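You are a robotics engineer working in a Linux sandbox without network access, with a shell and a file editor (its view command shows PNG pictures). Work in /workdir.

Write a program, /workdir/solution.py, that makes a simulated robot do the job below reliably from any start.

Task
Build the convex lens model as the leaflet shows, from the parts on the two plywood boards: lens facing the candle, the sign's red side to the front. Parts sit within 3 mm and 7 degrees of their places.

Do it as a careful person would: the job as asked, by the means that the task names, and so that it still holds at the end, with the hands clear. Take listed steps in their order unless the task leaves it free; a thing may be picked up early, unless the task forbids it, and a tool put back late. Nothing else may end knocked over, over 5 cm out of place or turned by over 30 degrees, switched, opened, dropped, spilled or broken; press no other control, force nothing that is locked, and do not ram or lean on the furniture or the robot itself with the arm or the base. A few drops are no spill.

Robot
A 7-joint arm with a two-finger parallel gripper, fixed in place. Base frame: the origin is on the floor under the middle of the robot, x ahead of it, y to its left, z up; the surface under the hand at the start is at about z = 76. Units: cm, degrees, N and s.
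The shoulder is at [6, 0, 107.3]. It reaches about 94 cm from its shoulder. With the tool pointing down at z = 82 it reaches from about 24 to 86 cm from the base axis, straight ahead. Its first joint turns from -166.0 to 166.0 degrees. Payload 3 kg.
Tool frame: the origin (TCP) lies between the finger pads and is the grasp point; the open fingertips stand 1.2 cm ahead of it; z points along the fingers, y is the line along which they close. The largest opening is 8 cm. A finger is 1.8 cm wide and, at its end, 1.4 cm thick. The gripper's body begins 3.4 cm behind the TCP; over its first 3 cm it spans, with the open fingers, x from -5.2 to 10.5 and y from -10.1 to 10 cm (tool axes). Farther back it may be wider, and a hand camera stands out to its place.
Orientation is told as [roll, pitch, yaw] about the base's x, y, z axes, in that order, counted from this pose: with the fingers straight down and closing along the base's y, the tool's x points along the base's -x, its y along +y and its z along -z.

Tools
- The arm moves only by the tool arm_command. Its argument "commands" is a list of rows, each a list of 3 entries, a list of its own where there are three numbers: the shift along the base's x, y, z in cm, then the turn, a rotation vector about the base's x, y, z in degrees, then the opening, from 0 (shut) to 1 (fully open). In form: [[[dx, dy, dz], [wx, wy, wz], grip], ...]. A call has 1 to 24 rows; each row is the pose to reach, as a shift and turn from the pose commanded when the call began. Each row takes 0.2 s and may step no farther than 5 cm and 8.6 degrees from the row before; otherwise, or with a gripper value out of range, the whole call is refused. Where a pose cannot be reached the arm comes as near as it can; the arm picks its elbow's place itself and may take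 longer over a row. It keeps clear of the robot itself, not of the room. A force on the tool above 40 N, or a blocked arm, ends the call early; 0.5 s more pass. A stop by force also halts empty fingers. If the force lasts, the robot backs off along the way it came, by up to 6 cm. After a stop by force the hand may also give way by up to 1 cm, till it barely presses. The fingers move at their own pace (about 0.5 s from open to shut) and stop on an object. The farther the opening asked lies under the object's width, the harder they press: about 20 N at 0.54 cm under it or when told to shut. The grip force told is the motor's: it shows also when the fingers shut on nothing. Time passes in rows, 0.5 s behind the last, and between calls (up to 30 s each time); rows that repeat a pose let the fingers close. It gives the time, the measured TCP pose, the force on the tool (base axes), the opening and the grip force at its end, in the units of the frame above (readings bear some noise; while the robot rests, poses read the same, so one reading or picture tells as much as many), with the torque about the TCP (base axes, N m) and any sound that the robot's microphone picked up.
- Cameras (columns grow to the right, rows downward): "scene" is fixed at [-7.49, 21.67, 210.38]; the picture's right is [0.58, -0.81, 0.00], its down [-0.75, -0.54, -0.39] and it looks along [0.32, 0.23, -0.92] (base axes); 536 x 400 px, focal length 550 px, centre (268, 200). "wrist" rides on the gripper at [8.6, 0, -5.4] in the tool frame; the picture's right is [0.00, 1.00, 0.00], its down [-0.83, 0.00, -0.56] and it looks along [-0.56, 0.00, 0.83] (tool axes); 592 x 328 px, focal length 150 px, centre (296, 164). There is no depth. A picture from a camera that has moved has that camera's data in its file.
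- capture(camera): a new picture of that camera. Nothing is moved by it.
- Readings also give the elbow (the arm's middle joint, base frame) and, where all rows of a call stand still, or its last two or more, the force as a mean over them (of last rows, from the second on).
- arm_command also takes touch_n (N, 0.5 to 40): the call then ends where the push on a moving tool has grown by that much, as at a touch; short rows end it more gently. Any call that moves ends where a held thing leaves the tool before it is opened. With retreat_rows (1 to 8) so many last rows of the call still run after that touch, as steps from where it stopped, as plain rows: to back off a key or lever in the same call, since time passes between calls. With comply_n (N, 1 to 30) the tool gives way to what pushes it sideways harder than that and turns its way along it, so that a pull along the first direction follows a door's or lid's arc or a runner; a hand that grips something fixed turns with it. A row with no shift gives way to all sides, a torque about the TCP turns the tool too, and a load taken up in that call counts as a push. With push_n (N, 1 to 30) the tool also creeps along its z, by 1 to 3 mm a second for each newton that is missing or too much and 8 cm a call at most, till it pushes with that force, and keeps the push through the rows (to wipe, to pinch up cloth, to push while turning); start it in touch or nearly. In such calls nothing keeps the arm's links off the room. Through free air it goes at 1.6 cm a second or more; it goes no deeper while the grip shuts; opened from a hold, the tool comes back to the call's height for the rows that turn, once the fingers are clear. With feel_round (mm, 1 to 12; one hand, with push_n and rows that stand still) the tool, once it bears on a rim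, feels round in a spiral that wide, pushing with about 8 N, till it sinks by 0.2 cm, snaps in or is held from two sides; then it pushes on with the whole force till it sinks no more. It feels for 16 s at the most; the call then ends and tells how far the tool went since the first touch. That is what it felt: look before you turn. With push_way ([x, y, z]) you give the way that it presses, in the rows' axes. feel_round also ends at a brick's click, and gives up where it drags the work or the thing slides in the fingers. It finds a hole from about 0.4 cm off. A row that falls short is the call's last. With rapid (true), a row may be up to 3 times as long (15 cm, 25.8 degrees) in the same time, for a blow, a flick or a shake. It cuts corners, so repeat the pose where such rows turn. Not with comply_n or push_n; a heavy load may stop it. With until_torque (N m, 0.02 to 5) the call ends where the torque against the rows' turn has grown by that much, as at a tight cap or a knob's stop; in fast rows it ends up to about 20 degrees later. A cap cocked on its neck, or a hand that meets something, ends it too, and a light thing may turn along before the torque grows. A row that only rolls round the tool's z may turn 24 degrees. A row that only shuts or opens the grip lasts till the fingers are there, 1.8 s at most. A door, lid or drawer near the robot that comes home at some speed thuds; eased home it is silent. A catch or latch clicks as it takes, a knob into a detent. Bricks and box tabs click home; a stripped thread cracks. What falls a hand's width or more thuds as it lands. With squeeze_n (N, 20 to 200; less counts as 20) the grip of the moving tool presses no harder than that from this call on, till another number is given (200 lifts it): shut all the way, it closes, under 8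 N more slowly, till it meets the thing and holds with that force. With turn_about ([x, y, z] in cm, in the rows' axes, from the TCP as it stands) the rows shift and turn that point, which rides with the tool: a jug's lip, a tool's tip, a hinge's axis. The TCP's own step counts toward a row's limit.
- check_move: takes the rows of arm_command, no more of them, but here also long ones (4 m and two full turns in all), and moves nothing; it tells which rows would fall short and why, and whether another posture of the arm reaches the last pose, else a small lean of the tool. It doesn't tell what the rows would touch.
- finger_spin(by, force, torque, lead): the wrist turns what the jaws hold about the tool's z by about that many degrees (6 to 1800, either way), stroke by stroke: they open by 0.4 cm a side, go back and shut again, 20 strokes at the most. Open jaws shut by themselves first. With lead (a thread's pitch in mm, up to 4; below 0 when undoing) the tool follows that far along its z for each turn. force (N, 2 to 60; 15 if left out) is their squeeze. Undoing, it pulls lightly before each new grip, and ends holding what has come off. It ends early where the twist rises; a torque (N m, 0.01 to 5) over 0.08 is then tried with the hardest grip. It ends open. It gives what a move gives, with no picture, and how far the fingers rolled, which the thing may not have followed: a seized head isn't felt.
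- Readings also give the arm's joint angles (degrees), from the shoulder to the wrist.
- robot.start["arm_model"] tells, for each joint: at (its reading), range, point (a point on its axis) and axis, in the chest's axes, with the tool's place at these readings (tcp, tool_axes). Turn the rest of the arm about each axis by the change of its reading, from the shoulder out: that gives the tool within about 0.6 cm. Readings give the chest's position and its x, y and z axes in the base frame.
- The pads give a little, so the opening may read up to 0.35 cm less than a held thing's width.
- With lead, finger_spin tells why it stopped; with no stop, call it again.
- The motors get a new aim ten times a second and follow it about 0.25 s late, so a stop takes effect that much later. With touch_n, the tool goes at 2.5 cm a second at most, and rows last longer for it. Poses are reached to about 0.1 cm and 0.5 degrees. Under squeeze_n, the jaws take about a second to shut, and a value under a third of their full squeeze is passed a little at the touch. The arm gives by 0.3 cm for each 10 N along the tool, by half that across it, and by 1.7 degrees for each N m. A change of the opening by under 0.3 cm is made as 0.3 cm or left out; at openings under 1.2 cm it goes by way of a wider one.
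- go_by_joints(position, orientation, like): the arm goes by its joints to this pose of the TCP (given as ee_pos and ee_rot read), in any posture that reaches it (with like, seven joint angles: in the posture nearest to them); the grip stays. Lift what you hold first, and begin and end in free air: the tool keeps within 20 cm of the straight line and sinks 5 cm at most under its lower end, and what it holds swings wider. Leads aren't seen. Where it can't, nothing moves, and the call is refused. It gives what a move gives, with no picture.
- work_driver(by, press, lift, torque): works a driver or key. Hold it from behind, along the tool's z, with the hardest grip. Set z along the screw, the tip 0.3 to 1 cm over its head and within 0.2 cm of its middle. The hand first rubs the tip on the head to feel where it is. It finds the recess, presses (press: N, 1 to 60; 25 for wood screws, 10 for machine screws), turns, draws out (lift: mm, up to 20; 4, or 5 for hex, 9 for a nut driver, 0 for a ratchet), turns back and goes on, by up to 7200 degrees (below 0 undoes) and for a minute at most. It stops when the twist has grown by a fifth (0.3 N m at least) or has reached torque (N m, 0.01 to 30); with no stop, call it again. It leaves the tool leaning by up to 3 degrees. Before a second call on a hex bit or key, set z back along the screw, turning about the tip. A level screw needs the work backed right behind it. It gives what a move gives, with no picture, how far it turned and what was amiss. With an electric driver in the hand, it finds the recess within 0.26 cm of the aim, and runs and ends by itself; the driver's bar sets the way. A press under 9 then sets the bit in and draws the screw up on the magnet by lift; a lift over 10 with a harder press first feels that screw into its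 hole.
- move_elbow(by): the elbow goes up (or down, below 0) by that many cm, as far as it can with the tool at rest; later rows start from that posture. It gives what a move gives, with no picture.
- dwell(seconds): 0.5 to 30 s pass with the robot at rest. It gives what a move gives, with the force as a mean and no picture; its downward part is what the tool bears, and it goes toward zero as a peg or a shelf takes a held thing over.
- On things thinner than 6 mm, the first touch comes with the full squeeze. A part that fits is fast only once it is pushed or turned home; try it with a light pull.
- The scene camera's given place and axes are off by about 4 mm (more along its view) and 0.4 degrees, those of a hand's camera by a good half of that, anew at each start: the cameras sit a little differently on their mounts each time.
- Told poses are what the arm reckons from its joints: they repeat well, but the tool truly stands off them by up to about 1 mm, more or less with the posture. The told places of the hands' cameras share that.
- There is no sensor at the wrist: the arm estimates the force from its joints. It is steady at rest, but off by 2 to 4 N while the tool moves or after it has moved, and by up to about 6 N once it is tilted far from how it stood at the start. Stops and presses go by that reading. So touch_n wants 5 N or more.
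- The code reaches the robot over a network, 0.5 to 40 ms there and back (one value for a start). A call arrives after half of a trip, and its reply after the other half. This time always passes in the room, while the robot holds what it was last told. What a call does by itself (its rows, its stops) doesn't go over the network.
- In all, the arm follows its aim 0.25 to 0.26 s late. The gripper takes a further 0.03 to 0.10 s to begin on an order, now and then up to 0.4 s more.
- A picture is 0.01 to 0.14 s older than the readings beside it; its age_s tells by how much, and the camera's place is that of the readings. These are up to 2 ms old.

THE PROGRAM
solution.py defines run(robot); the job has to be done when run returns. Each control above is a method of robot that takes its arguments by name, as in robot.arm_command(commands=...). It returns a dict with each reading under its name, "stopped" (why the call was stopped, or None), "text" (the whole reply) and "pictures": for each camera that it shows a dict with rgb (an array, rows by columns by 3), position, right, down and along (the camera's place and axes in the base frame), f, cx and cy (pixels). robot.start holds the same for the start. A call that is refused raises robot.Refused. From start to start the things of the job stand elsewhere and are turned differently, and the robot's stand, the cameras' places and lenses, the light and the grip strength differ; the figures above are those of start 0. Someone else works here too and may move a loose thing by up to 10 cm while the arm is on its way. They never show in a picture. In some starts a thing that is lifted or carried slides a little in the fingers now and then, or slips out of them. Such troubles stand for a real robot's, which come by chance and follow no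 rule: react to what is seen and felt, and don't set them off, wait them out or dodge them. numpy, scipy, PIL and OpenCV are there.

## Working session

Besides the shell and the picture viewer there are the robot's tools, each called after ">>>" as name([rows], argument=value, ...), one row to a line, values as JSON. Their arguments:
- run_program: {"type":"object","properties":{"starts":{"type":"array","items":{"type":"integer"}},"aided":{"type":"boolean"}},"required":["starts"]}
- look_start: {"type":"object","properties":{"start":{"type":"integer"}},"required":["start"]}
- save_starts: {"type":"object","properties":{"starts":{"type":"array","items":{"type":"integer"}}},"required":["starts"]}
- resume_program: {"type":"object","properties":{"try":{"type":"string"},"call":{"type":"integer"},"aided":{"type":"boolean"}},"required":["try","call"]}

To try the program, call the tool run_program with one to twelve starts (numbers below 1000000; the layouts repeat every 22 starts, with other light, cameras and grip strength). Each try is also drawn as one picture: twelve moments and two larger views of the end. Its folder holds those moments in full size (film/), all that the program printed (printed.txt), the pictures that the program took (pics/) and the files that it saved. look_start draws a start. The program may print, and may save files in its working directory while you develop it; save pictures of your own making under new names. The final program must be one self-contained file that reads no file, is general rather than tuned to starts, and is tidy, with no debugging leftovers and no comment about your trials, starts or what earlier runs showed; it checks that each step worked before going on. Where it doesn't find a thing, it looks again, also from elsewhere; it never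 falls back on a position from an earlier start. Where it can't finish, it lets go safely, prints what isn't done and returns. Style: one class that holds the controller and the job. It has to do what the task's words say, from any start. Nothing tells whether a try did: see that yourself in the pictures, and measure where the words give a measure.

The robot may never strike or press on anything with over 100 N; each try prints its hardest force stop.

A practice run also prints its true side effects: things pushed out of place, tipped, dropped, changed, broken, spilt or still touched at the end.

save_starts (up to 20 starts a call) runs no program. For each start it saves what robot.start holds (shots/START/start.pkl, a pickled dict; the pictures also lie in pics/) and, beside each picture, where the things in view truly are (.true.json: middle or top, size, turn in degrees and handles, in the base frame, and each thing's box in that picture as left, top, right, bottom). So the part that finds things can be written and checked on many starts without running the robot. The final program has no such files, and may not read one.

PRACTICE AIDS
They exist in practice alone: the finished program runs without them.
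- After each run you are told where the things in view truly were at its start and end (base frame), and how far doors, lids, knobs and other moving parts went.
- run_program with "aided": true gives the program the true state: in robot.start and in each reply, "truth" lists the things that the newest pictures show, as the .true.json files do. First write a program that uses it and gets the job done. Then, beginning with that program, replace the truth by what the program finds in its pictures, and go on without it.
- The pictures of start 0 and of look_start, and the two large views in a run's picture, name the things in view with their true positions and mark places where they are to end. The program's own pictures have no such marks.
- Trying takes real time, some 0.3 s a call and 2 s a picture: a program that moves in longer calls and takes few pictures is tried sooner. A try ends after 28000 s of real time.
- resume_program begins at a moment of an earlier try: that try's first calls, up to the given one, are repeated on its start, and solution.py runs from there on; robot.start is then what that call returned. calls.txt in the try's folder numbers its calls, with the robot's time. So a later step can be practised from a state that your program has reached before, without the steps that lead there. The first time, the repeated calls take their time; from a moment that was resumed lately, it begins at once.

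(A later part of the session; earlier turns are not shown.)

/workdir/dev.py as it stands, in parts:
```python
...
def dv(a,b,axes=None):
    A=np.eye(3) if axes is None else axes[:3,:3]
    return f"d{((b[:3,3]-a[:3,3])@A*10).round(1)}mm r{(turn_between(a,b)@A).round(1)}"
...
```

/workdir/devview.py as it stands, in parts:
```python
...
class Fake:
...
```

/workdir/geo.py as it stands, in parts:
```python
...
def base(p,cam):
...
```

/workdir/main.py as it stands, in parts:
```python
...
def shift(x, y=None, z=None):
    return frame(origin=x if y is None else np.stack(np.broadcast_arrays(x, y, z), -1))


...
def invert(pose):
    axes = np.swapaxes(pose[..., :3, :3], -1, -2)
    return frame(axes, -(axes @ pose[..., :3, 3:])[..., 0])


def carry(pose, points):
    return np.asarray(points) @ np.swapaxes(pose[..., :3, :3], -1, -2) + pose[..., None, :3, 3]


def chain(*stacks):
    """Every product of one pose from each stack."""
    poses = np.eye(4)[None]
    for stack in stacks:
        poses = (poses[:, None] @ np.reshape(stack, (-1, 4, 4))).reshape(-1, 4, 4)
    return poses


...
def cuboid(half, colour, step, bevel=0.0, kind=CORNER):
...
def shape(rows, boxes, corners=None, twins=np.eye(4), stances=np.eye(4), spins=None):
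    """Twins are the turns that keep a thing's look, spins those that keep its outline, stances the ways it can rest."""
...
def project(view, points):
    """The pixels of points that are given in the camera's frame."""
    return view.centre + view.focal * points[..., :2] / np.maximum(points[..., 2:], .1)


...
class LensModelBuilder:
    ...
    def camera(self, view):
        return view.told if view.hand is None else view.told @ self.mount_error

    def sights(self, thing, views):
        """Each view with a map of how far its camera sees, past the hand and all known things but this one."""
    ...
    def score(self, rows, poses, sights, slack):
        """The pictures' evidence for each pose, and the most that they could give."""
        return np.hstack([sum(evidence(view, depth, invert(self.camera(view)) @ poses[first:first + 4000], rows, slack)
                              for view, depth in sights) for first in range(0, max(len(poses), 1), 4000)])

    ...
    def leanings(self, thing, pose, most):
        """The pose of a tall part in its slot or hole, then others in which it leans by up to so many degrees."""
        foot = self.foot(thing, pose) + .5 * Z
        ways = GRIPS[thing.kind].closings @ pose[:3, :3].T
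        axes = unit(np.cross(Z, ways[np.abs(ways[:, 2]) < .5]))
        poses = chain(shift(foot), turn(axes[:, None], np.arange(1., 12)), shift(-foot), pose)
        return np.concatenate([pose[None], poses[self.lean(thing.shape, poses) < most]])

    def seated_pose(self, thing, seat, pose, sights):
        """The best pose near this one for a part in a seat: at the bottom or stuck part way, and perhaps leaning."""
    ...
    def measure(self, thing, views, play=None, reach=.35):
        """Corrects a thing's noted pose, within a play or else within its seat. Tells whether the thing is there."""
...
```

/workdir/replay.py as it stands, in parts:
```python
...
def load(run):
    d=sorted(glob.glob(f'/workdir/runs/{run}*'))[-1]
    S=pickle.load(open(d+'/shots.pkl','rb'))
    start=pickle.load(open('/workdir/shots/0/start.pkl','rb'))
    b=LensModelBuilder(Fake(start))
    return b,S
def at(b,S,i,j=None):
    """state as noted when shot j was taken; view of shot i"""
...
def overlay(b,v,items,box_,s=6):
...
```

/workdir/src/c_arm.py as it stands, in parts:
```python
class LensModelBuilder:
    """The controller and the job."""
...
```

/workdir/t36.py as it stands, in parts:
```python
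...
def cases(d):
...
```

>>> run_program(starts=[1061,1062,1063,1064,1065,1066,1067,1068,1069,1070,1071,1072], aided=true)

```text
start 1061: the program ran to its end; ended at 958 s after 410 calls; force stops 0; side effects: none; picture: runs/038_start1061/film.png
truly, at the start (base frame, cm): lens model base middle [29.9, 62.5, 77.8], turned -48.0 degrees; slotted block middle [-6.2, 76.0, 79.2], turned -4.0 degrees; slotted block middle [6.1, 72.8, 79.2], turned -166.0 degrees; white screen board middle [6.5, 84.0, 82.1], turned -40.0 degrees; red title sign middle [3.0, 79.9, 78.9], turned -40.0 degrees; slit paper cup middle [56.5, 32.9, 81.4], turned -38.0 degrees; round glass lens middle [42.4, 30.8, 78.9], turned -140.0 degrees; green bottle cap middle [37.9, 32.2, 78.5], turned 5.0 degrees; yellow candle middle [47.6, 23.5, 80.0], turned 130.0 degrees; lens parts board middle [48.3, 30.5, 76.8], turned -50.0 degrees; lens model leaflet middle [63.6, 60.2, 90.8], turned -50.0 degrees
truly, at the end (base frame, cm): lens model base middle [29.9, 62.5, 77.8], turned -48.0 degrees; slotted block middle [17.3, 71.4, 79.1], turned -49.0 degrees; slotted block middle [22.4, 75.9, 79.1], turned 131.0 degrees; white screen board middle [19.9, 73.7, 84.8], turned -139.0 degrees; red title sign middle [30.6, 54.3, 79.8], turned -48.0 degrees; slit paper cup middle [29.7, 62.9, 82.2], turned -138.0 degrees; round glass lens middle [29.7, 62.8, 86.7], turned -138.0 degrees; green bottle cap middle [39.3, 52.2, 78.7], turned 73.0 degrees; yellow candle middle [39.3, 52.1, 81.7], turned 31.0 degrees
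truly, parts that move: lighter trigger slides from 0 (shut) to 8 (open) mm: -0 at the start, -0 to -0 on the way, -0 at the end
The model is built.

start 1062: the program ran to its end; ended at 787 s after 342 calls; force stops 0; side effects: none; picture: runs/038_start1062/film.png
truly, at the start (base frame, cm): lens model base middle [40.7, 49.6, 77.8], turned 161.0 degrees; slotted block middle [22.3, 69.8, 79.2], turned -108.0 degrees; slotted block middle [10.4, 70.8, 79.2], turned -20.0 degrees; white screen board middle [20.0, 80.7, 82.1], turned -45.0 degrees; red title sign middle [16.3, 77.0, 78.9], turned -45.0 degrees; slit paper cup middle [66.5, 34.5, 81.4], turned 40.0 degrees; round glass lens middle [59.8, 29.5, 78.9], turned -140.0 degrees; green bottle cap middle [61.7, 25.0, 78.5], turned 166.0 degrees; yellow candle middle [65.1, 22.2, 80.0], turned 130.0 degrees
truly, at the end (base frame, cm): lens model base middle [40.7, 49.6, 77.8], turned 161.0 degrees; slotted block middle [53.7, 41.5, 79.1], turned -20.0 degrees; slotted block middle [56.0, 48.0, 79.1], turned -20.0 degrees; white screen board middle [54.8, 44.7, 84.8], turned -110.0 degrees; red title sign middle [36.0, 56.5, 79.8], turned 161.0 degrees; slit paper cup middle [41.1, 49.6, 82.2], turned 71.0 degrees; round glass lens middle [41.3, 49.6, 86.7], turned 81.0 degrees; green bottle cap middle [27.5, 54.2, 78.7], turned 2.0 degrees; yellow candle middle [27.5, 54.2, 81.7], turned -95.0 degrees
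truly, parts that move: lighter trigger slides from 0 (shut) to 8 (open) mm: -0 at the start, -0 to -0 on the way, -0 at the end
The model is built.

start 1063: the program ran to its end; ended at 973 s after 409 calls; force stops 0; side effects: none; picture: runs/038_start1063/film.png
truly, at the start (base frame, cm): lens model base middle [38.7, 55.1, 77.8], turned -57.0 degrees; slotted block middle [3.8, 79.2, 79.2], turned 23.0 degrees; slotted block middle [22.9, 76.4, 77.2], turned 9.0 degrees; white screen board middle [12.7, 77.4, 82.1], turned -40.0 degrees; red title sign middle [9.2, 73.4, 78.9], turned -40.0 degrees; slit paper cup middle [59.7, 32.7, 81.4], turned 10.0 degrees; round glass lens middle [50.8, 27.4, 78.9], turned -147.0 degrees; green bottle cap middle [59.8, 15.5, 77.6], turned 59.0 degrees; yellow candle middle [55.2, 19.4, 80.0], turned 123.0 degrees; screen parts board middle [8.9, 73.0, 76.8], turned -40.0 degrees
truly, at the end (base frame, cm): lens model base middle [38.7, 55.1, 77.8], turned -57.0 degrees; slotted block middle [33.4, 69.5, 79.1], turned 122.0 degrees; slotted block middle [27.7, 65.8, 79.1], turned -58.0 degrees; white screen board middle [30.5, 67.6, 84.8], turned 32.0 degrees; red title sign middle [38.1, 46.8, 79.8], turned -57.0 degrees; slit paper cup middle [38.5, 55.5, 82.2], turned 33.0 degrees; round glass lens middle [38.6, 55.6, 86.7], turned -146.0 degrees; green bottle cap middle [46.3, 43.4, 78.7], turned 141.0 degrees; yellow candle middle [46.3, 43.4, 81.7], turned 44.0 degrees
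truly, parts that move: lighter trigger slides from 0 (shut) to 8 (open) mm: -0 at the start, -0 to -0 on the way, -0 at the end; matchbox tray slides from 0 (shut) to 98 (open) mm: 0 at the start, 0 to 0 on the way, 0 at the end
The model is built.

start 1064: the program ran to its end; ended at 1880 s after 471 calls; force stops 0; side effects: lm foot1 on the floor; picture: runs/038_start1064/film.png
truly, at the start (base frame, cm): lens model base middle [38.4, 48.2, 77.8], turned -34.0 degrees; slotted block middle [4.3, 64.0, 79.2], turned -44.0 degrees; slotted block middle [10.0, 52.2, 77.2], turned -110.0 degrees; white screen board middle [9.9, 69.7, 82.1], turned -44.0 degrees; red title sign middle [6.2, 65.9, 78.9], turned -44.0 degrees; slit paper cup middle [59.5, 27.1, 81.4], turned -10.0 degrees; round glass lens middle [51.5, 21.2, 78.9], turned -145.0 degrees; green bottle cap middle [61.0, 16.9, 78.5], turned 125.0 degrees; yellow candle middle [56.1, 13.5, 80.0], turned 125.0 degrees; screen parts board middle [5.9, 65.5, 76.8], turned -44.0 degrees
truly, at the end (base frame, cm): lens model base middle [38.4, 48.2, 77.8], turned -34.0 degrees; slotted block middle [4.3, 64.0, 79.2], turned -44.0 degrees; slotted block middle [-79.9, 89.7, 1.2], turned -52.0 degrees; white screen board middle [9.8, 69.6, 82.1], turned -44.0 degrees; red title sign middle [6.2, 65.9, 78.9], turned -44.0 degrees; slit paper cup middle [59.5, 27.1, 81.4], turned -10.0 degrees; round glass lens middle [51.5, 21.2, 78.9], turned -145.0 degrees; green bottle cap middle [61.0, 16.9, 78.5], turned 125.0 degrees; yellow candle middle [56.1, 13.5, 80.0], turned 125.0 degrees
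truly, parts that move: lighter trigger slides from 0 (shut) to 8 (open) mm: -0 at the start, -0 to -0 on the way, -0 at the end; matchbox tray slides from 0 (shut) to 98 (open) mm: 0 at the start, 0 to 0 on the way, 0 at the end; lens slit turns from 55 (shut) to 0 (open) degrees: 55 at the start, 55 to 55 on the way, 55 at the end
Not in place: first block, second block, screen, cup, lens, cap, candle, sign

start 1065: the program ran to its end; ended at 872 s after 398 calls; force stops 0; side effects: none; picture: runs/038_start1065/film.png
truly, at the start (base frame, cm): lens model base middle [42.3, 53.5, 77.8], turned -46.0 degrees; slotted block middle [13.4, 82.4, 79.2], turned -73.0 degrees; slotted block middle [17.4, 67.3, 79.2], turned -41.0 degrees; white screen board middle [24.0, 82.2, 82.1], turned -53.0 degrees; red title sign middle [19.7, 79.0, 78.9], turned -53.0 degrees; slit paper cup middle [74.3, 27.0, 81.4], turned -80.0 degrees; round glass lens middle [58.8, 28.8, 78.9], turned -132.0 degrees; green bottle cap middle [55.4, 30.8, 78.5], turned 65.0 degrees; yellow candle middle [65.1, 22.3, 80.0], turned 138.0 degrees
truly, at the end (base frame, cm): lens model base middle [42.3, 53.5, 77.8], turned -46.0 degrees; slotted block middle [29.4, 61.9, 79.1], turned -47.0 degrees; slotted block middle [34.3, 66.6, 79.1], turned 134.0 degrees; white screen board middle [32.0, 64.2, 84.8], turned -136.0 degrees; red title sign middle [43.3, 45.2, 79.8], turned -46.0 degrees; slit paper cup middle [42.0, 53.9, 82.2], turned -136.0 degrees; round glass lens middle [41.9, 54.0, 86.7], turned 40.0 degrees; green bottle cap middle [52.1, 43.5, 78.7], turned -94.0 degrees; yellow candle middle [52.1, 43.5, 81.7], turned -153.0 degrees
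truly, parts that move: lighter trigger slides from 0 (shut) to 8 (open) mm: -0 at the start, -0 to -0 on the way, -0 at the end; matchbox tray slides from 0 (shut) to 98 (open) mm: 0 at the start, 0 to 0 on the way, 0 at the end
The model is built.

start 1066: the program ran to its end; ended at 1010 s after 414 calls; force stops 0; side effects: none; picture: runs/038_start1066/film.png
truly, at the start (base frame, cm): lens model base middle [43.3, 65.0, 77.8], turned -47.0 degrees; slotted block middle [6.4, 76.4, 79.2], turned -173.0 degrees; slotted block middle [11.4, 69.3, 77.2], turned 57.0 degrees; white screen board middle [17.7, 86.3, 82.1], turned -37.0 degrees; red title sign middle [14.5, 82.0, 78.9], turned -37.0 degrees; slit paper cup middle [59.8, 41.3, 81.4], turned 64.0 degrees; round glass lens middle [52.8, 32.8, 78.9], turned -130.0 degrees; green bottle cap middle [70.3, 38.6, 77.5], turned 141.0 degrees; yellow candle middle [59.3, 26.5, 80.0], turned 140.0 degrees
truly, at the end (base frame, cm): lens model base middle [43.2, 65.0, 77.8], turned -46.0 degrees; slotted block middle [30.5, 73.5, 79.1], turned 134.0 degrees; slotted block middle [35.3, 78.2, 79.1], turned 134.0 degrees; white screen board middle [32.8, 76.1, 84.8], turned -136.0 degrees; red title sign middle [44.1, 56.7, 79.8], turned -46.0 degrees; slit paper cup middle [42.9, 65.3, 82.2], turned -136.0 degrees; round glass lens middle [42.8, 65.3, 86.7], turned 39.0 degrees; green bottle cap middle [52.9, 54.9, 78.7], turned 90.0 degrees; yellow candle middle [53.0, 54.9, 81.7], turned 164.0 degrees
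truly, parts that move: lighter trigger slides from 0 (shut) to 8 (open) mm: -0 at the start, -0 to -0 on the way, -0 at the end
The model is built.

start 1067: the program ran to its end; ended at 712 s after 326 calls; force stops 0; side effects: none; picture: runs/038_start1067/film.png
truly, at the start (base frame, cm): lens model base middle [32.4, 49.2, 77.8], turned -52.0 degrees; slotted block middle [18.8, 68.2, 79.2], turned -25.0 degrees; slotted block middle [2.3, 75.7, 79.2], turned -27.0 degrees; white screen board middle [14.3, 76.3, 82.1], turned -41.0 degrees; red title sign middle [10.8, 72.3, 78.9], turned -41.0 degrees; slit paper cup middle [63.1, 30.6, 80.8], turned -159.0 degrees; round glass lens middle [48.2, 24.7, 78.9], turned -144.0 degrees; green bottle cap middle [55.7, 21.2, 78.5], turned 43.0 degrees; yellow candle middle [52.9, 17.0, 80.0], turned 126.0 degrees; lens parts board middle [54.0, 24.0, 76.8], turned -54.0 degrees; lens model leaflet middle [66.6, 55.4, 90.8], turned -47.0 degrees
truly, at the end (base frame, cm): lens model base middle [32.4, 49.2, 77.8], turned -52.0 degrees; slotted block middle [20.6, 58.9, 79.1], turned 128.0 degrees; slotted block middle [26.0, 63.1, 79.1], turned -52.0 degrees; white screen board middle [23.5, 60.8, 84.8], turned -142.0 degrees; red title sign middle [32.3, 40.9, 79.8], turned -52.0 degrees; slit paper cup middle [32.0, 49.5, 82.2], turned 38.0 degrees; round glass lens middle [32.1, 49.5, 86.7], turned -142.0 degrees; green bottle cap middle [40.9, 38.1, 78.7], turned -156.0 degrees; yellow candle middle [40.8, 38.1, 81.7], turned 17.0 degrees
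truly, parts that move: lighter trigger slides from 0 (shut) to 8 (open) mm: -0 at the start, -0 to -0 on the way, -0 at the end; matchbox tray slides from 0 (shut) to 98 (open) mm: 0 at the start, 0 to 0 on the way, 0 at the end
The model is built.

start 1068: the program ran to its end; ended at 730 s after 339 calls; force stops 0; side effects: none; picture: runs/038_start1068/film.png
truly, at the start (base frame, cm): lens model base middle [28.8, 51.5, 77.8], turned -44.0 degrees; slotted block middle [7.5, 65.6, 77.2], turned -37.0 degrees; slotted block middle [-0.3, 66.6, 79.2], turned -53.0 degrees; white screen board middle [4.7, 81.1, 82.1], turned -44.0 degrees; red title sign middle [1.1, 77.3, 78.9], turned -44.0 degrees; slit paper cup middle [50.7, 37.4, 81.4], turned 17.0 degrees; round glass lens middle [42.5, 27.3, 78.9], turned -129.0 degrees; green bottle cap middle [34.9, 24.0, 77.5], turned 137.0 degrees; yellow candle middle [49.0, 21.0, 80.0], turned 141.0 degrees; screen parts board middle [0.7, 76.9, 76.8], turned -44.0 degrees
truly, at the end (base frame, cm): lens model base middle [28.8, 51.5, 77.8], turned -44.0 degrees; slotted block middle [20.5, 64.5, 79.1], turned -43.0 degrees; slotted block middle [15.8, 59.6, 79.1], turned -44.0 degrees; white screen board middle [18.2, 62.1, 84.8], turned 46.0 degrees; red title sign middle [30.1, 43.3, 79.8], turned -44.0 degrees; slit paper cup middle [28.5, 51.9, 82.2], turned 46.0 degrees; round glass lens middle [28.5, 51.8, 86.7], turned -134.0 degrees; green bottle cap middle [38.9, 41.7, 78.7], turned -55.0 degrees; yellow candle middle [38.9, 41.7, 81.7], turned -130.0 degrees
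truly, parts that move: lighter trigger slides from 0 (shut) to 8 (open) mm: -0 at the start, -0 to -0 on the way, -0 at the end; matchbox tray slides from 0 (shut) to 98 (open) mm: 0 at the start, 0 to 0 on the way, 0 at the end
The model is built.

start 1069: the program ran to its end; ended at 820 s after 365 calls; force stops 0; side effects: none; picture: runs/038_start1069/film.png
truly, at the start (base frame, cm): lens model base middle [32.3, 55.4, 77.8], turned -60.0 degrees; slotted block middle [10.5, 68.2, 79.2], turned -46.0 degrees; slotted block middle [17.5, 77.4, 77.2], turned 129.0 degrees; white screen board middle [9.0, 78.8, 82.1], turned -52.0 degrees; red title sign middle [4.8, 75.6, 78.9], turned -52.0 degrees; slit paper cup middle [60.4, 32.3, 81.4], turned 13.0 degrees; round glass lens middle [46.0, 27.6, 78.9], turned -127.0 degrees; green bottle cap middle [54.0, 25.4, 78.5], turned 145.0 degrees; yellow candle middle [52.8, 21.7, 80.0], turned 143.0 degrees
truly, at the end (base frame, cm): lens model base middle [32.3, 55.4, 77.8], turned -60.0 degrees; slotted block middle [27.8, 70.1, 79.1], turned -61.0 degrees; slotted block middle [21.9, 66.8, 79.1], turned 119.0 degrees; white screen board middle [24.9, 68.5, 84.8], turned 29.0 degrees; red title sign middle [31.1, 47.2, 79.8], turned -60.0 degrees; slit paper cup middle [32.0, 55.8, 82.2], turned 30.0 degrees; round glass lens middle [31.9, 55.8, 86.7], turned 29.0 degrees; green bottle cap middle [39.2, 43.4, 78.7], turned 62.0 degrees; yellow candle middle [39.2, 43.4, 81.7], turned 67.0 degrees
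truly, parts that move: lighter trigger slides from 0 (shut) to 8 (open) mm: -0 at the start, -0 to -0 on the way, -0 at the end
The model is built.

start 1070: the program ran to its end; ended at 621 s after 279 calls; force stops 0; side effects: none; picture: runs/038_start1070/film.png
truly, at the start (base frame, cm): lens model base middle [47.4, 57.4, 77.8], turned -34.0 degrees; slotted block middle [28.6, 73.4, 79.2], turned 132.0 degrees; slotted block middle [11.2, 79.5, 79.2], turned -111.0 degrees; white screen board middle [23.7, 81.3, 82.1], turned -39.0 degrees; red title sign middle [20.4, 77.2, 78.9], turned -39.0 degrees; slit paper cup middle [66.7, 37.6, 81.4], turned -62.0 degrees; round glass lens middle [58.3, 29.9, 78.9], turned -139.0 degrees; green bottle cap middle [70.1, 25.6, 78.5], turned -144.0 degrees; yellow candle middle [63.7, 22.7, 80.0], turned 131.0 degrees
truly, at the end (base frame, cm): lens model base middle [47.4, 57.4, 77.8], turned -34.0 degrees; slotted block middle [33.1, 63.0, 79.1], turned -33.0 degrees; slotted block middle [36.9, 68.6, 79.1], turned 147.0 degrees; white screen board middle [35.0, 65.8, 84.8], turned -124.0 degrees; red title sign middle [50.1, 49.5, 79.8], turned -34.0 degrees; slit paper cup middle [47.1, 57.7, 82.2], turned -124.0 degrees; round glass lens middle [47.0, 57.8, 86.7], turned 47.0 degrees; green bottle cap middle [58.9, 49.5, 78.7], turned -73.0 degrees; yellow candle middle [58.9, 49.5, 81.7], turned 97.0 degrees; lens parts board middle [64.2, 29.7, 76.8], turned -49.0 degrees
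truly, parts that move: lighter trigger slides from 0 (shut) to 8 (open) mm: -0 at the start, -0 to -0 on the way, -0 at the end; matchbox tray slides from 0 (shut) to 98 (open) mm: 0 at the start, 0 to 0 on the way, 0 at the end
The model is built.

start 1071: the program ran to its end; ended at 738 s after 334 calls; force stops 0; side effects: none; picture: runs/038_start1071/film.png
truly, at the start (base frame, cm): lens model base middle [40.5, 56.9, 77.8], turned -44.0 degrees; slotted block middle [8.9, 79.5, 79.2], turned -112.0 degrees; slotted block middle [18.4, 68.9, 79.2], turned -168.0 degrees; white screen board middle [20.1, 79.5, 82.1], turned -43.0 degrees; red title sign middle [16.5, 75.6, 78.9], turned -43.0 degrees; slit paper cup middle [61.5, 42.9, 81.4], turned 133.0 degrees; round glass lens middle [55.6, 32.5, 78.9], turned -133.0 degrees; green bottle cap middle [75.0, 34.5, 77.7], turned 81.0 degrees; yellow candle middle [61.8, 25.9, 80.0], turned 137.0 degrees
truly, at the end (base frame, cm): lens model base middle [40.5, 56.9, 77.8], turned -44.0 degrees; slotted block middle [27.4, 65.0, 79.1], turned -43.0 degrees; slotted block middle [32.1, 69.9, 79.1], turned 137.0 degrees; white screen board middle [30.0, 67.4, 84.8], turned -134.0 degrees; red title sign middle [41.7, 48.8, 79.8], turned -44.0 degrees; slit paper cup middle [40.2, 57.3, 82.2], turned 45.0 degrees; round glass lens middle [40.1, 57.4, 86.7], turned 39.0 degrees; green bottle cap middle [50.5, 47.2, 78.7], turned 107.0 degrees; yellow candle middle [50.5, 47.3, 81.7], turned -103.0 degrees
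truly, parts that move: lighter trigger slides from 0 (shut) to 8 (open) mm: -0 at the start, -0 to -0 on the way, -0 at the end
The model is built.

start 1072: the program ran to its end; ended at 689 s after 317 calls; force stops 0; side effects: none; picture: runs/038_start1072/film.png
truly, at the start (base frame, cm): lens model base middle [47.5, 50.7, 77.8], turned -40.0 degrees; slotted block middle [15.0, 75.0, 79.2], turned -156.0 degrees; slotted block middle [24.2, 70.1, 79.2], turned 74.0 degrees; white screen board middle [31.0, 77.7, 82.1], turned -45.0 degrees; red title sign middle [27.3, 74.0, 78.9], turned -45.0 degrees; slit paper cup middle [67.9, 34.4, 81.4], turned 24.0 degrees; round glass lens middle [63.4, 23.4, 78.9], turned -122.0 degrees; green bottle cap middle [72.1, 24.9, 78.5], turned -34.0 degrees; yellow candle middle [70.6, 18.0, 80.0], turned 148.0 degrees; lens parts board middle [69.1, 24.9, 76.8], turned -32.0 degrees
truly, at the end (base frame, cm): lens model base middle [47.5, 50.7, 77.8], turned -40.0 degrees; slotted block middle [38.3, 62.9, 79.1], turned -40.0 degrees; slotted block middle [33.8, 57.7, 79.1], turned 139.0 degrees; white screen board middle [36.1, 60.4, 84.8], turned -131.0 degrees; red title sign middle [49.2, 42.5, 79.8], turned -40.0 degrees; slit paper cup middle [47.3, 51.0, 82.2], turned 50.0 degrees; round glass lens middle [47.2, 51.1, 86.7], turned 40.0 degrees; green bottle cap middle [58.3, 41.8, 78.7], turned -12.0 degrees; yellow candle middle [58.3, 41.8, 81.7], turned 51.0 degrees
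truly, parts that move: lighter trigger slides from 0 (shut) to 8 (open) mm: -0 at the start, -0 to -0 on the way, -0 at the end; matchbox tray slides from 0 (shut) to 98 (open) mm: 0 at the start, 0 to 0 on the way, 0 at the end
The model is built.
```

```bash
cd /workdir && python verdict.py 038; sed -n 14,60p runs/038_start1064/log.txt | cut -c1-200; grep -c . runs/038_start1064/log.txt
```

```text
038_start1061 ('958', '226') L 12 |  | redo  | ['emulated drop', 'emulated drop', 'emulated drop']  
038_start1062 ('787', '191') L 8 | len 1.8mm t5 y0 | redo  | ['emulated drop', 'emulated drop', 'emulated drop']  
038_start1063 ('973', '230') L 11 |  | redo  | ['emulated drop', 'emulated drop', 'emulated drop']  
038_start1064 ('1880', '1094') L 0 | fir 240.2mm t0 y-10, sec 222.5mm t0 y-10, scr 209.3mm t4 y-10, cup 303.6mm t0 y24, len 314.5mm t0 y0, cap 259.1mm t0 y0, can 276.0mm t0 y0, sig 432.3mm t0 y-10 | redo  | ["the fingers didn't close on the fi", 'emulated drop', "the first block wasn't made out", "the first block wasn't made out"] NOT DONE 
038_start1065 ('872', '215') L 13 | len 1.3mm t4 y0 | redo sc  | ['emulated drop', 'emulated drop', 'things have moved round the cap', 'emulated drop']  
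038_start1066 ('1010', '243') L 11 | scr 2.4mm t2 y0, len 1.0mm t4 y0, sig 0.7mm t4 y0 | redo sc  | ['emulated drop', 'emulated drop', 'emulated drop']  
038_start1067 ('712', '134') L 10 | scr 4.1mm t3 y0 | redo sc sc sc  | []  
038_start1068 ('730', '146') L 11 |  | redo  | []  
038_start1069 ('820', '193') L 14 | sig 1.5mm t4 y0 | redo  | ['the arm stopped on its way: stoppe']  
038_start1070 ('621', '130') L 8 | len 0.8mm t5 y0 | redo  | []  
038_start1071 ('738', '144') L 10 | scr 2.2mm t3 y0, len 1.2mm t4 y0 | redo le sc  | []  
038_start1072 ('689', '133') L 11 | cup 2.0mm t0 y-0, len 1.1mm t5 y0, sig 2.0mm t4 y-0 | redo sc  | ["the screen doesn't go into its pla"]  
100  measure screen board [9, 10] True 0.88 d[ 0.9  2.2 -0.6]mm r[-0.   0.  -0.4]
100  measure screen [9, 10] True 0.87 d[-0.5 -2.3 -0. ]mm r[ 3.3 -0.8  0.1]
100  measure sign [9, 10] True 0.67 d[-0.1  0.2  0. ]mm r[-0.  -0.3 -0.1]
100  locate first block [9, 10] 21 [10.03 52.27 77.25] h69.7 t90.0 seat0 ['2.29/3.20', '2.19/3.60']
100  locate second block [9, 10] 21 [ 4.32 64.04 79.2 ] h136.2 t0.0 seat0 ['2.02/2.76', '1.56/1.97']
122  locate first block [11] 12 [10.07 52.24 77.28] h69.8 t90.0 seat0 ['1.14/1.32', '0.77/1.31']
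131  measure screen [11, 12] False 0.15 d[0. 0. 0.]mm r[0. 0. 0.]
131  locate first block [11, 12] 2.5 [10.04 52.31 77.2 ] h69.9 t90.0 seat0 ['2.33/2.92', '1.81/2.73']
131 PLAN first block [10.04 52.31 77.2 ] h69.9 t90.0 tool tilt 10.0 grip [0.  0.8 0.1] station [-1.83 65.35 79.47] h90.0 t20.0
139  measure first block [13] True 0.68 d[0.1 0.4 0.1]mm r[-0.   0.  -0.5]
144  measure first block [13, 14] False 0.03 d[0. 0. 0.]mm r[0. 0. 0.]
152  picked w 3.59 0.2
152 TROUBLE the fingers didn't close on the first block as they should
153  locate first block [15] 12 [15.06 46.83 77.3 ] h89.7 t90.0 seat0 ['1.18/1.35', '0.79/1.34']
160  locate first block [15, 16] 2.5 [15.05 46.79 77.24] h-90.7 t90.0 seat0 ['2.40/2.98', '1.60/2.78']
160 PLAN first block [15.05 46.79 77.24] h-90.7 t90.0 tool tilt 10.0 grip [-0.  -1.3  0.2] station [-1.83 65.35 79.47] h-90.0 t20.0
166  measure first block [17] True 0.73 d[-0.2 -0.3 -0. ]mm r[ 0.  -0.   0.7]
171  measure first block [17, 18] True 0.71 d[ 0.  -0.1  0.1]mm r[0.  0.  0.7]
174  picked w 2.38 22.3
178    true in hand [0.   0.02 1.31] noted [0.02 0.   1.28]
178  held block [19] d[ 0.1 -0.3 -0.1]mm r[ 0. -0.  0.] w 2.38
182 DROPPED first block [-1.89 65.38 84.04] h-89.7 t19.8
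182 TROUBLE emulated drop
190  locate first block [20, 21] 28 None []
213  locate first block [22, 23] 28 None []
233  locate first block [24, 25] 28 [ 4.37 63.99 79.24] h-43.9 t0.9 seat0 ['1.85/3.34', '0.73/2.17']
233 SCOUT first block [ 4.37 63.99 79.24] h-43.9 t0.9 true [([4.3, 64.0, 79.2], -44.0, 0)]
250  locate first block [26] 12 None []
260  locate first block [27, 28] 28 [ 4.37 64.01 79.22] h135.2 t179.2 seat0 ['1.05/2.28', '0.96/3.04']
260 SCOUT first block [ 4.37 64.01 79.22] h135.2 t179.2 true [([4.3, 64.0, 79.2], -44.0, 0)]
278  locate first block [29] 12 None []
286  locate first block [30, 31] 28 [ 4.33 64.01 79.26] h-133.7 t179.8 seat0 ['1.06/2.34', '0.98/3.01']
286 SCOUT first block [ 4.33 64.01 79.26] h-133.7 t179.8 true [([4.3, 64.0, 79.2], -44.0, 0)]
304  locate first block [32] 12 None []
312  locate first block [33, 34] 28 [ 8.45 74.02 79.16] h52.1 t92.6 seat0 ['0.25/0.34', '0.24/1.90']
312 SCOUT first block [ 8.45 74.02 79.16] h52.1 t92.6 true [([4.3, 64.0, 79.2], -44.0, 0)]
328  locate first block [35] 12 [ 1.2  73.7  79.41] h76.2 t118.9 seat0 ['0.35/0.41', '0.35/0.38']
334  measure screen [35, 36] True 0.76 d[1.  1.  0.1]mm r[-1.6  0.5 -0.2]
334  locate first block [35, 36] 2.5 None []
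334  locate first block [36] 12 None []
347  locate first block [37, 38] 28 [-11.1   48.88  77.21] h65.3 t90.0 seat0 ['0.58/1.92', '0.44/1.88']
347 SCOUT first block [-11.1   48.88  77.21] h65.3 t90.0 true [([4.3, 64.0, 79.2], -44.0, 0)]
361  locate first block [39] 12 None []
370  locate first block [40, 41] 28 [ 4.17 59.39 79.15] h52.6 t0.0 seat0 ['0.38/1.44', '0.36/1.57']
370 SCOUT first block [ 4.17 59.39 79.15] h52.6 t0.0 true [([4.3, 64.0, 79.2], -44.0, 0)]
384  locate first block [42] 12 None []
395  locate first block [43, 44] 28 [-4.1  46.37 77.61] h15.8 t0.0 seat0 ['0.39/1.59', '0.25/1.23']
275
```

```bash
cd /workdir && grep -n "screen\|CHECK\|block \[" runs/038_start1067/log.txt | sed -n 14,100p | cut -c1-210; python t20.py 038 | cut -c1-190
```

```text
32:159  held block [17] d[-0.1 -0.1 -0.2]mm r[-0.   0.1  0. ] w 2.37
37:177  measure first block [18, 19] True 0.75 d[-0.2 -0.2 -0.1]mm r[-0.1 -0.   0.2]
39:180  locate second block [20] 12 [18.64 68.14 79.16] h155.2 t0.0 seat0 ['1.09/1.48', '0.83/1.13']
40:186  measure screen [20, 21] False 0.15 d[0. 0. 0.]mm r[0. 0. 0.]
41:186  locate second block [20, 21] 2.5 [18.64 68.13 79.18] h155.5 t0.0 seat0 ['2.05/2.93', '1.65/2.22']
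42:186 PLAN second block [18.64 68.13 79.18] h155.5 t0.0 tool tilt 10.0 grip [-0.   0.2  1.3] station None
43:192  measure second block [22] True 0.60 d[-0.   0.3  0. ]mm r[ 0.  -0.  -0.1]
44:196  measure second block [22, 23] True 0.65 d[0.2 0.1 0.1]mm r[ 0.  -0.  -0.3]
47:204  held block [24] d[-0.  -0.3  0.1]mm r[-0.   0.1 -0. ] w 2.37
49:212  held block [25] d[0.3 0.1 0.2]mm r[-0. -0.  0.] w 2.37
52:217  held block [26] d[0.3 0.1 0.2]mm r[-0.  -0.1 -0. ] w 2.37
57:235  measure second block [27, 28] True 0.74 d[ 0.  -0.  -0.6]mm r[-0.  -0.3  0.4]
59:238  measure screen board [29] True 0.77 d[-0.1 -0.3  0.2]mm r[-0.  -0.  -0.1]
60:246  measure screen board [29, 30] True 0.79 d[-0.3 -0.2  0.1]mm r[ 0.  -0.  -0.1]
61:246  measure screen [29, 30] True 0.67 d[-0.9  0.9  0.1]mm r[-1.2  0.2  0.3]
62:246 PLAN screen [14.17 76.22 82.09] h-40.8 t2.6 tool tilt 3.0 grip [-0. -0.  3.] station None
63:252  measure screen [31] True 0.67 d[-0.1  0.4  0. ]mm r[-0.1 -0.2 -0.8]
64:257  measure screen [31, 32] True 0.68 d[0.2 0.5 0. ]mm r[-0.  -0.1 -0.7]
67:264  held screen [33] d[ 0.  -0.1 -0. ]mm r[-0.  0. -0.] w 0.27
69:269  held screen [34] d[ 0.1 -0.7  0. ]mm r[-0.  0. -0.] w 0.27
71:269  measure first block [34] True 0.48 d[-0.1 -0.2  0. ]mm r[0. 0. 0.]
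72:269  measure second block [34] True 0.74 d[0.1 0.1 0. ]mm r[-0.  0. -0.]
74:273  held screen [35] d[ 0.1 -0.7  0. ]mm r[-0.  0. -0.] w 0.27
76:273  measure first block [35] True 0.41 d[0.2 0.1 0. ]mm r[ 0.  -0.   0.2]
77:273  measure second block [35] True 0.62 d[-0.   0.2  0. ]mm r[ 0.  -0.   0.1]
78:280  LOWER screen from d[ 0.   0.2 18. ]mm r[ 0.1  0.1 -0.1] -> d[-0.7  0.2  1.5]mm r[ 0.5  0.2 -0.1] left 0.15 F [-1.4  0.3  7. ]
81:298  measure screen [36, 37] True 0.72 d[-2.3 -0.3 -2. ]mm r[-0.8 -2.8  1.3]
82:298  measure first block [36, 37] True 0.55 d[0.  0.2 0. ]mm r[0.  0.  0.1]
83:298  measure second block [36, 37] True 0.46 d[0.1 0.1 0. ]mm r[ 0.   0.  -0.2]
84:298 INSPECT screen False [0.29 3.03] [-0.29 -0.   -0.  ]
87:298 PLAN screen [23.08 61.16 84.65] h-143.1 t3.0 tool tilt 3.0 grip [-0. -0.  3.] station None
88:304  measure screen [38] True 0.76 d[-0.8 -0.   0. ]mm r[0.2 1.1 0. ]
89:309  measure screen [38, 39] True 0.50 d[-0.8 -0.3  0. ]mm r[ 0.5  1.  -0.2]
91:319  LOWER screen from d[ 0.4 -0.6  2.2]mm r[-0.1  0.2 -0.2] -> d[-0.2 -0.1 -0.2]mm r[-0.1  0.2 -0.2] left -0.02 F [-1.7 -0.9  6.6]
94:335  measure screen [40, 41] True 0.73 d[-1.1  0.8 -0.9]mm r[ 0.2 -1.1 -1.7]
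95:335  measure first block [40, 41] True 0.60 d[-0.4 -0.1  0. ]mm r[ 0.  -0.  -0.1]
96:335  measure second block [40, 41] True 0.49 d[0.3 0.1 0. ]mm r[-0.   0.  -0.1]
97:335 INSPECT screen False [0.21 1.25] [-0.2   0.05 -0.01]
100:335 PLAN screen [23.12 61.15 84.65] h-141.8 t1.2 tool tilt 1.0 grip [-0. -0.  3.] station None
101:340  measure screen [42] True 0.76 d[-0.6  0.1  0. ]mm r[-0.3  0.7 -0.2]
102:344  measure screen [42, 43] True 0.71 d[-0.7  0.   0. ]mm r[-0.3  0.7 -0.5]
104:354  LOWER screen from d[0.4 0.4 2.4]mm r[0.1 0.  0.1] -> d[ 0.1  0.6 -0.1]mm r[0.  0.1 0.1] left -0.01 F [ 0.6 -0.7  4.5]
107:371  measure screen [44, 45] True 0.70 d[ 2.1  0.4 -0.7]mm r[ 0.2  2.7 -1.9]
108:371  measure first block [44, 45] True 0.66 d[0. 0. 0.]mm r[-0.   0.  -0.2]
109:371  measure second block [44, 45] True 0.48 d[ 0.1 -0.   0. ]mm r[0.  0.  0.2]
110:371 INSPECT screen True [0.19 3.06] [ 0.18  0.03 -0.  ]
196:628  measure screen board [82] True 0.67 d[-0.1 -0.1 -0.2]mm r[ 0.  0. -0.]
197:632  measure screen board [82, 83] True 0.67 d[-0.2  0.1  0.2]mm r[ 0.  -0.  -0.1]
217:677 CHECK
219:695  measure first block [91, 92, 93, 94] True 0.29 d[ 1.1  0.3 -0. ]mm r[ 0.2  0.2 -0.5]
221:695  measure second block [91, 92, 93, 94] True 0.25 d[-0.5  0.1 -0. ]mm r[-0.2  0.3 -0.7]
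223:695  measure screen [91, 92, 93, 94] True 0.73 d[ 1. -0. -0.]mm r[-0.2  0.9  0.1]
224:695 INSPECT screen False [0.29 3.9 ] [ 0.29  0.03 -0.  ]
236:706  locate screen board [96] 12 None []
238:706  measure screen [95, 96] True 0.66 d[-1.   0.3  0.1]mm r[-0.5 -0.7  0.3]
239:706  measure first block [95, 96] True 0.38 d[-0.8  0.1  0. ]mm r[-0.  -0.  -0.6]
240:706  measure second block [95, 96] True 0.50 d[-0.6 -0.2  0. ]mm r[ 0.  -0.   0.2]
241:706 INSPECT screen True [0.2  3.27] [0.18 0.06 0.  ]
038_start1061 inhand [-0.1   0.03  0.07] [-0.06  0.03  0.05] true [-0.02  0.04] t 0 y-0.9 seen [-0.    0.07 -0 blk [((-0.04), (-0.9)), ((0.02), (-0.9))]
038_start1062 inhand [ 0.03 -0.03  0.07] [ 0.11 -0.03  0.09] true [0.07 0.07] t 0 y-1.0 seen [0.  0.1  blk [((0.01), (-1.0)), ((0.07), (-1.0))]
038_start1063 inhand [ 0.   -0.11 -0.04] [-0.03  0.12 -0.09] true [ 0.04 -0.1 ] t 0 y-1.0 seen [-0.04 -0.02 -0 blk [((0.03), (-1.0)), ((0.04), (-1.0))]
038_start1065 inhand [0.12 0.1  0.19] [ 0.19 -0.06  0.09] true [0.15 0.08] t 1 y-0.3 seen [ 0.02  0.11 -0 blk [((-0.02), (-1.3)), ((0.03), (-0.3))]
038_start1066 inhand [ 0.05 -0.    0.18] [0.02 0.05 0.19] true [-0.08  0.09] t 2 y0.5 seen [-0.15  0.08  0 blk [((0.09), (1.5)), ((-0.01), (0.5))]
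038_start1067 inhand [ 0.08 -0.05 -0.03] [-0.06  0.08 -0.03] true [-0.16 -0.01] t 2 y-0.7 seen [-0.29 -0.   -0 blk [((-0.03), (-0.7)), ((0.09), (-0.7))]
038_start1067 inhand [-0.1  -0.11 -0.03] [-0.06  0.08 -0.03] true [0.4  0.06] t 3 y0.3 seen [ 0.29  0.03 -0 blk [((0.12), (0.3)), ((0.09), (0.3))]
038_start1068 inhand [-0.02  0.05  0.07] [0.04 0.04 0.04] true [0.02 0.15] t 0 y0.4 seen [-0.13  0.09  0 blk [((0.04), (0.4)), ((-0.02), (1.4))]
038_start1069 inhand [0.02 0.01 0.06] [0.03 0.13 0.01] true [-0.04  0.07] t 0 y-0.8 seen [-0.08  0.11 -0 blk [((-0.06), (-0.8)), ((0.01), (-0.8))]
038_start1070 inhand [ 0.08 -0.13  0.02] [ 0.    0.21 -0.01] true [0.02 0.  ] t 0 y-0.0 seen [-0.03  0.03 -0 blk [((0.01), (1.0)), ((0.03), (1.0))]
038_start1071 inhand [ 0.03 -0.03  0.03] [0.07 0.07 0.1 ] true [0.16 0.15] t 2 y0.3 seen [0.1  0.16 0 blk [((0.04), (1.3)), ((-0.02), (1.3))]
038_start1072 inhand [0.5  0.06 1.65] [-0.32  0.06 -1.31] true [-0.07  0.55] t 1 y-0.1 seen [-0.14  0.27  0 blk [((0.0), (-0.1)), ((-0.02), (-0.1))]
038_start1072 inhand [-0.06 -0.03  0.08] [-0.32  0.06 -1.31] true [0.04 0.12] t 0 y-1.1 seen [0.  0.1  blk [((0.0), (-1.1)), ((0.12), (-0.1))]
```

```bash
cd /workdir && cat > t38.py <<'EOF'
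from replay import *
run,ids=sys.argv[1],eval(sys.argv[2])
b,S=load(run); V=[at(b,S,i,ids[-1]) for i in ids]; t=b.things['screen']; t.seat=TARGETS['screen']
b.measure(b.base,V,SUPPORT_PLAY); B=b.base.pose
p=b.seated_pose(t,t.seat,t.pose,b.sights(t,V)); print(dv(B@TARGETS['screen'].place,p,B))
ims=[]
for v in V:
    print('eye',carry(invert(B),[v.told[:3,3]])[0]-(-15,0,0))
    q=project(v,carry(invert(b.camera(v))@p,t.shape.corners)); lo=np.maximum(q.min(0)-25,0).astype(int); hi=np.minimum(q.max(0)+25,(592,328)).astype(int)
    im=overlay(b,v,[(t,p)],(*lo,*hi),4); im=cv2.copyMakeBorder(im,0,max(0,900-im.shape[0]),0,4,cv2.BORDER_CONSTANT)[:900]; ims.append(im)
cv2.imwrite('v/a.png',np.hstack(ims))
EOF
python t38.py 038_start1067 "[95,96]"
```

```text
d[1.8 0.6 0. ]mm r[  -5.    -0.4 -179.4]
eye [-4.9  -7.32 19.59]
eye [ 9.04 -1.6  19.5 ]
```

View /workdir/v/a.png

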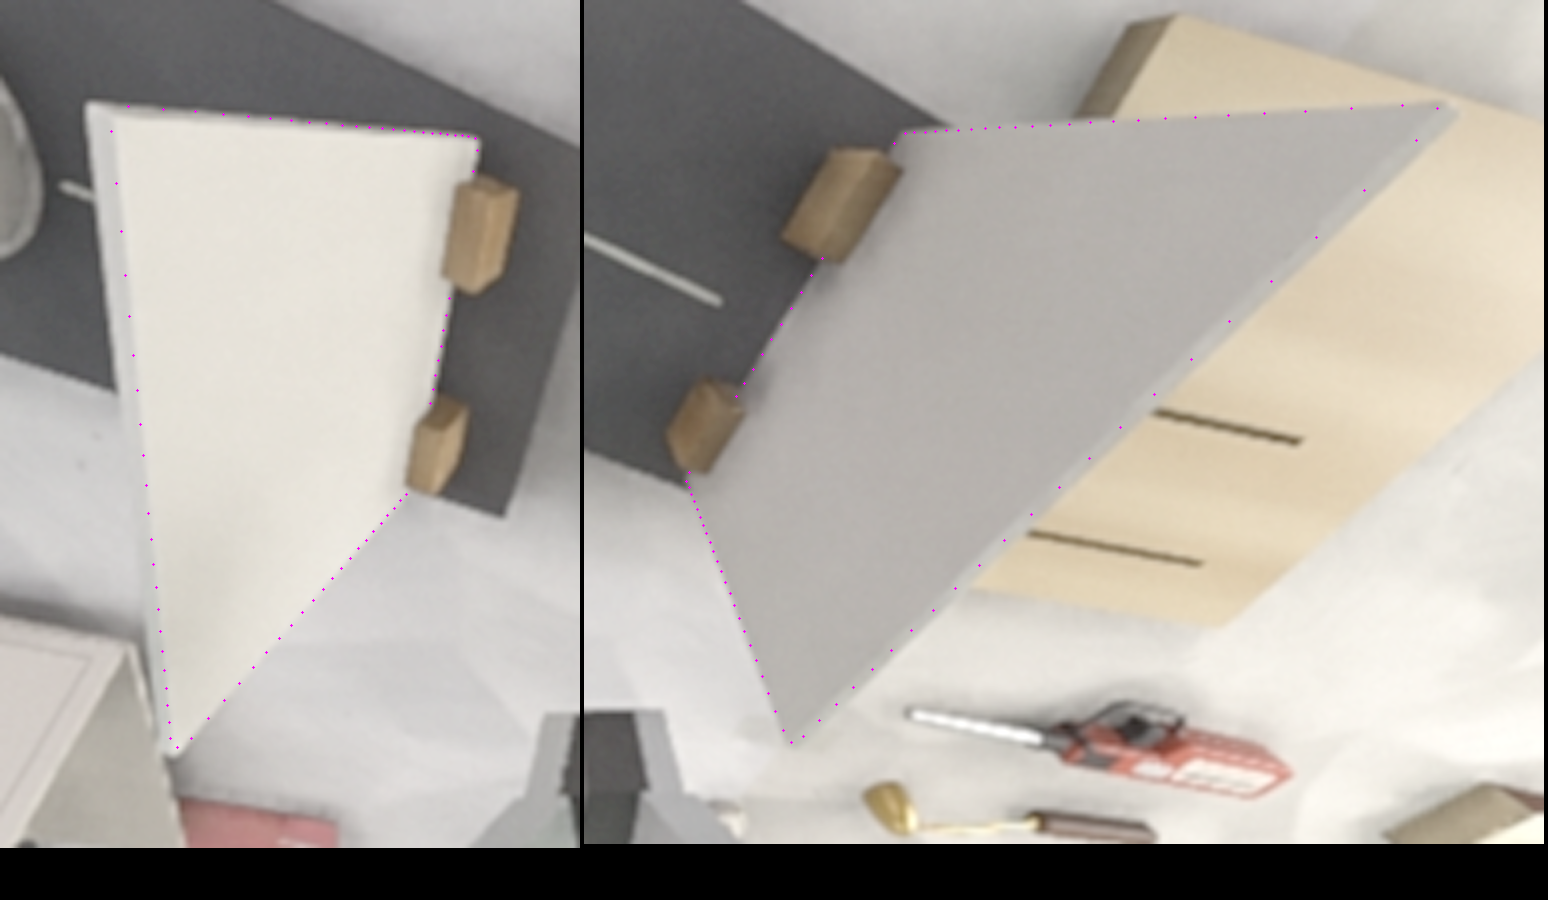

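```bash
cd /workdir && cat > t39.py <<'EOF'
# caches screen cases (sights, base pose, truth) for quick experiments
from replay import *
from t36 import cases
R=[]
for d in sorted(sum([glob.glob(f'runs/{r}_*') for r in sys.argv[1:]],[])):
    C=cases(d); run=d.split('/')[-1]
    if not C: continue
    b,S=load(run); T=pickle.load(open(d+'/truths.pkl','rb'))
    for ids,e,tilt,size in C:
        V=[at(b,S,i,ids[-1]) for i in ids]; b.held=None
        t=b.things['screen']; t.seat=TARGETS['screen']
        b.measure(b.base,V,SUPPORT_PLAY); B=b.base.pose
        true=(e@B[:3,:3]-(-15,0,0))
        if abs(true[2]-7)>.12: continue
        sg=b.sights(t,V)
        for v in V: v.rgb=None; v.colours=v.colours.astype(np.float16); v.distances=v.distances.astype(np.float16)
        R.append(dict(run=run,ids=ids,true=true[:2],tilt=tilt,sights=sg,poses={n:x.pose for n,x in b.things.items()},mount=b.mount_error,table=b.table))
    pickle.dump(R[-len(C):],open(f'sc/{run}.pkl','wb')) if R and R[-1]['run']==run and not (R:=[r for r in R if r['run']==run]) is None else None
    R=[]
EOF
mkdir -p sc; df -h . | tail -1; free -g | head -2; (OMP_NUM_THREADS=1 python t39.py 031 032 038 & OMP_NUM_THREADS=1 python t39.py 033 037 034 030; wait); du -sh sc; ls sc | wc -l
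```

```text
/dev/vda        252G   15G   67G  18% /
               total        used        free      shared  buff/cache   available
Mem:               3           0           2           0           1           3
1.9G	sc
34Traceback (most recent call last):
  File "/workdir/t39.py", line 6, in <module>
    C=cases(d); run=d.split('/')[-1]
  File "/workdir/t36.py", line 5, in cases
    L=open(d+'/log.txt').read().split('\n'); T=pickle.load(open(d+'/truths.pkl','rb')); ids=None; out=[]
      ~~~~^^^^^^^^^^^^^^
FileNotFoundError: [Errno 2] No such file or directory: 'runs/030_start101/log.txt'
```

```bash
cd /workdir && OMP_NUM_THREADS=1 python t39.py 033 037 034 036 035; ls sc | wc -l; cat > t40.py <<'EOF'
from devview import *
import glob,sys,main
from multiprocessing import Pool
start=pickle.load(open('/workdir/shots/0/start.pkl','rb'))
def model(th,kind): return cuboid((5.5,th,5.75),WHITE,.5,kind=kind)
def seated(b,t,sg,reach,play,feet):
    def likeliest(poses,slack):
        got,most=b.score(t.shape.marks,poses,sg,slack); return poses[(got-most*.7).argmax()]
    g=b.base.pose@TARGETS['screen'].place
    p=t.pose.copy(); p[2,3]=g[2,3]
    P=b.leanings(t,p,7.5)
    P=chain(shift(np.outer(feet,b.base.pose[:3,0])),P)
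    return b.fit(t.shape.marks,likeliest(P,.1 if reach>.3 else 0),sg,play,reach=reach)
exec(open('var.py').read())
def job(f):
    b=LensModelBuilder(Fake(start)); b.headroom=0; out=[]
    for c in pickle.load(open(f,'rb')):
        for n,p in c['poses'].items(): b.things[n].pose=p
        b.mount_error=c['mount']; b.table=c['table']; t=b.things['screen']; t.seat=TARGETS['screen']; B=b.base.pose
        for v,_ in c['sights']: v.colours=v.colours.astype(np.float32); v.distances=v.distances.astype(np.float32)
        r={}
        for k,fn in VAR.items():
            p=fn(b,t,c['sights']); l=invert(B)@p
            r[k]=np.r_[l[:2,3]-(-15,0),np.degrees(np.arcsin(l[0,2]*np.sign(l[2,2])))]
        out.append((c['run'],c['ids'],c['true'],c['tilt'],r))
    return out
if __name__=='__main__':
    R=sum(Pool(2).map(job,sorted(glob.glob('sc/*.pkl'))),[]); pickle.dump(R,open('t40.pkl','wb'))
    np.set_printoptions(precision=3,suppress=True)
    for n in (2,4):
        Q=[x for x in R if (len(x[1])==4)==(n==4)]
        for k in VAR:
            E=np.array([x[2]-x[4][k][:2] for x in Q]); T=np.array([x[3]-abs(x[4][k][2]) for x in Q])
            print(n,len(Q),k.ljust(12),'mean',E.mean(0),'sd',E.std(0),'range x',np.percentile(E[:,0],[0,5,95,100]),'tilt err %.2f %.2f'%(T.mean(),T.std()))
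EOF
cat > var.py <<'EOF'
def V(th,kind,reach=.45,play=SLOT_PLAY,feet=(0,)):
    m=model(th,kind)
    def f(b,t,sg):
        t.shape.marks=m; return seated(b,t,sg,reach,play,feet)
    return f
VAR={'O.13':V(.13,OUTLINE),'O.10':V(.1,OUTLINE),'O.15':V(.15,OUTLINE),'C.15':V(.15,CORNER),'C.13':V(.13,CORNER),'C.15 r.15':V(.15,CORNER,.15,feet=(-.1,0,.1)),'O.15 r.15':V(.15,OUTLINE,.15,feet=(-.1,0,.1))}
EOF
time OMP_NUM_THREADS=1 python t40.py
```

```text
66
2 93 O.13         mean [0.054 0.011] sd [0.055 0.062] range x [-0.079 -0.047  0.14   0.238] tilt err -0.24 0.52
2 93 O.10         mean [0.049 0.007] sd [0.058 0.061] range x [-0.089 -0.055  0.135  0.218] tilt err -0.32 0.51
2 93 O.15         mean [0.056 0.012] sd [0.052 0.064] range x [-0.078 -0.028  0.136  0.244] tilt err -0.19 0.54
2 93 C.15         mean [0.057 0.011] sd [0.057 0.066] range x [-0.07  -0.028  0.149  0.246] tilt err -0.25 0.54
2 93 C.13         mean [0.054 0.01 ] sd [0.056 0.067] range x [-0.076 -0.032  0.147  0.239] tilt err -0.27 0.51
2 93 C.15 r.15    mean [0.069 0.009] sd [0.069 0.071] range x [-0.071 -0.039  0.177  0.246] tilt err -0.30 0.56
2 93 O.15 r.15    mean [0.07  0.011] sd [0.063 0.072] range x [-0.089 -0.018  0.158  0.278] tilt err -0.26 0.53
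4 65 O.13         mean [0.057 0.006] sd [0.043 0.046] range x [-0.026 -0.008  0.14   0.162] tilt err -0.24 0.35
4 65 O.10         mean [0.032 0.006] sd [0.043 0.047] range x [-0.052 -0.032  0.102  0.153] tilt err -0.25 0.37
4 65 O.15         mean [0.076 0.006] sd [0.043 0.046] range x [-0.005  0.012  0.152  0.176] tilt err -0.24 0.31
4 65 C.15         mean [0.11  0.006] sd [0.05  0.044] range x [0.035 0.039 0.204 0.273] tilt err -0.16 0.39
4 65 C.13         mean [0.099 0.005] sd [0.052 0.045] range x [0.018 0.026 0.196 0.277] tilt err -0.19 0.46
4 65 C.15 r.15    mean [0.102 0.006] sd [0.048 0.044] range x [0.029 0.037 0.19  0.258] tilt err -0.17 0.36
4 65 O.15 r.15    mean [0.074 0.006] sd [0.04  0.045] range x [-0.005  0.012  0.14   0.17 ] tilt err -0.26 0.33
real	0m48.815s
user	1m14.778s
sys	0m1.666s
```

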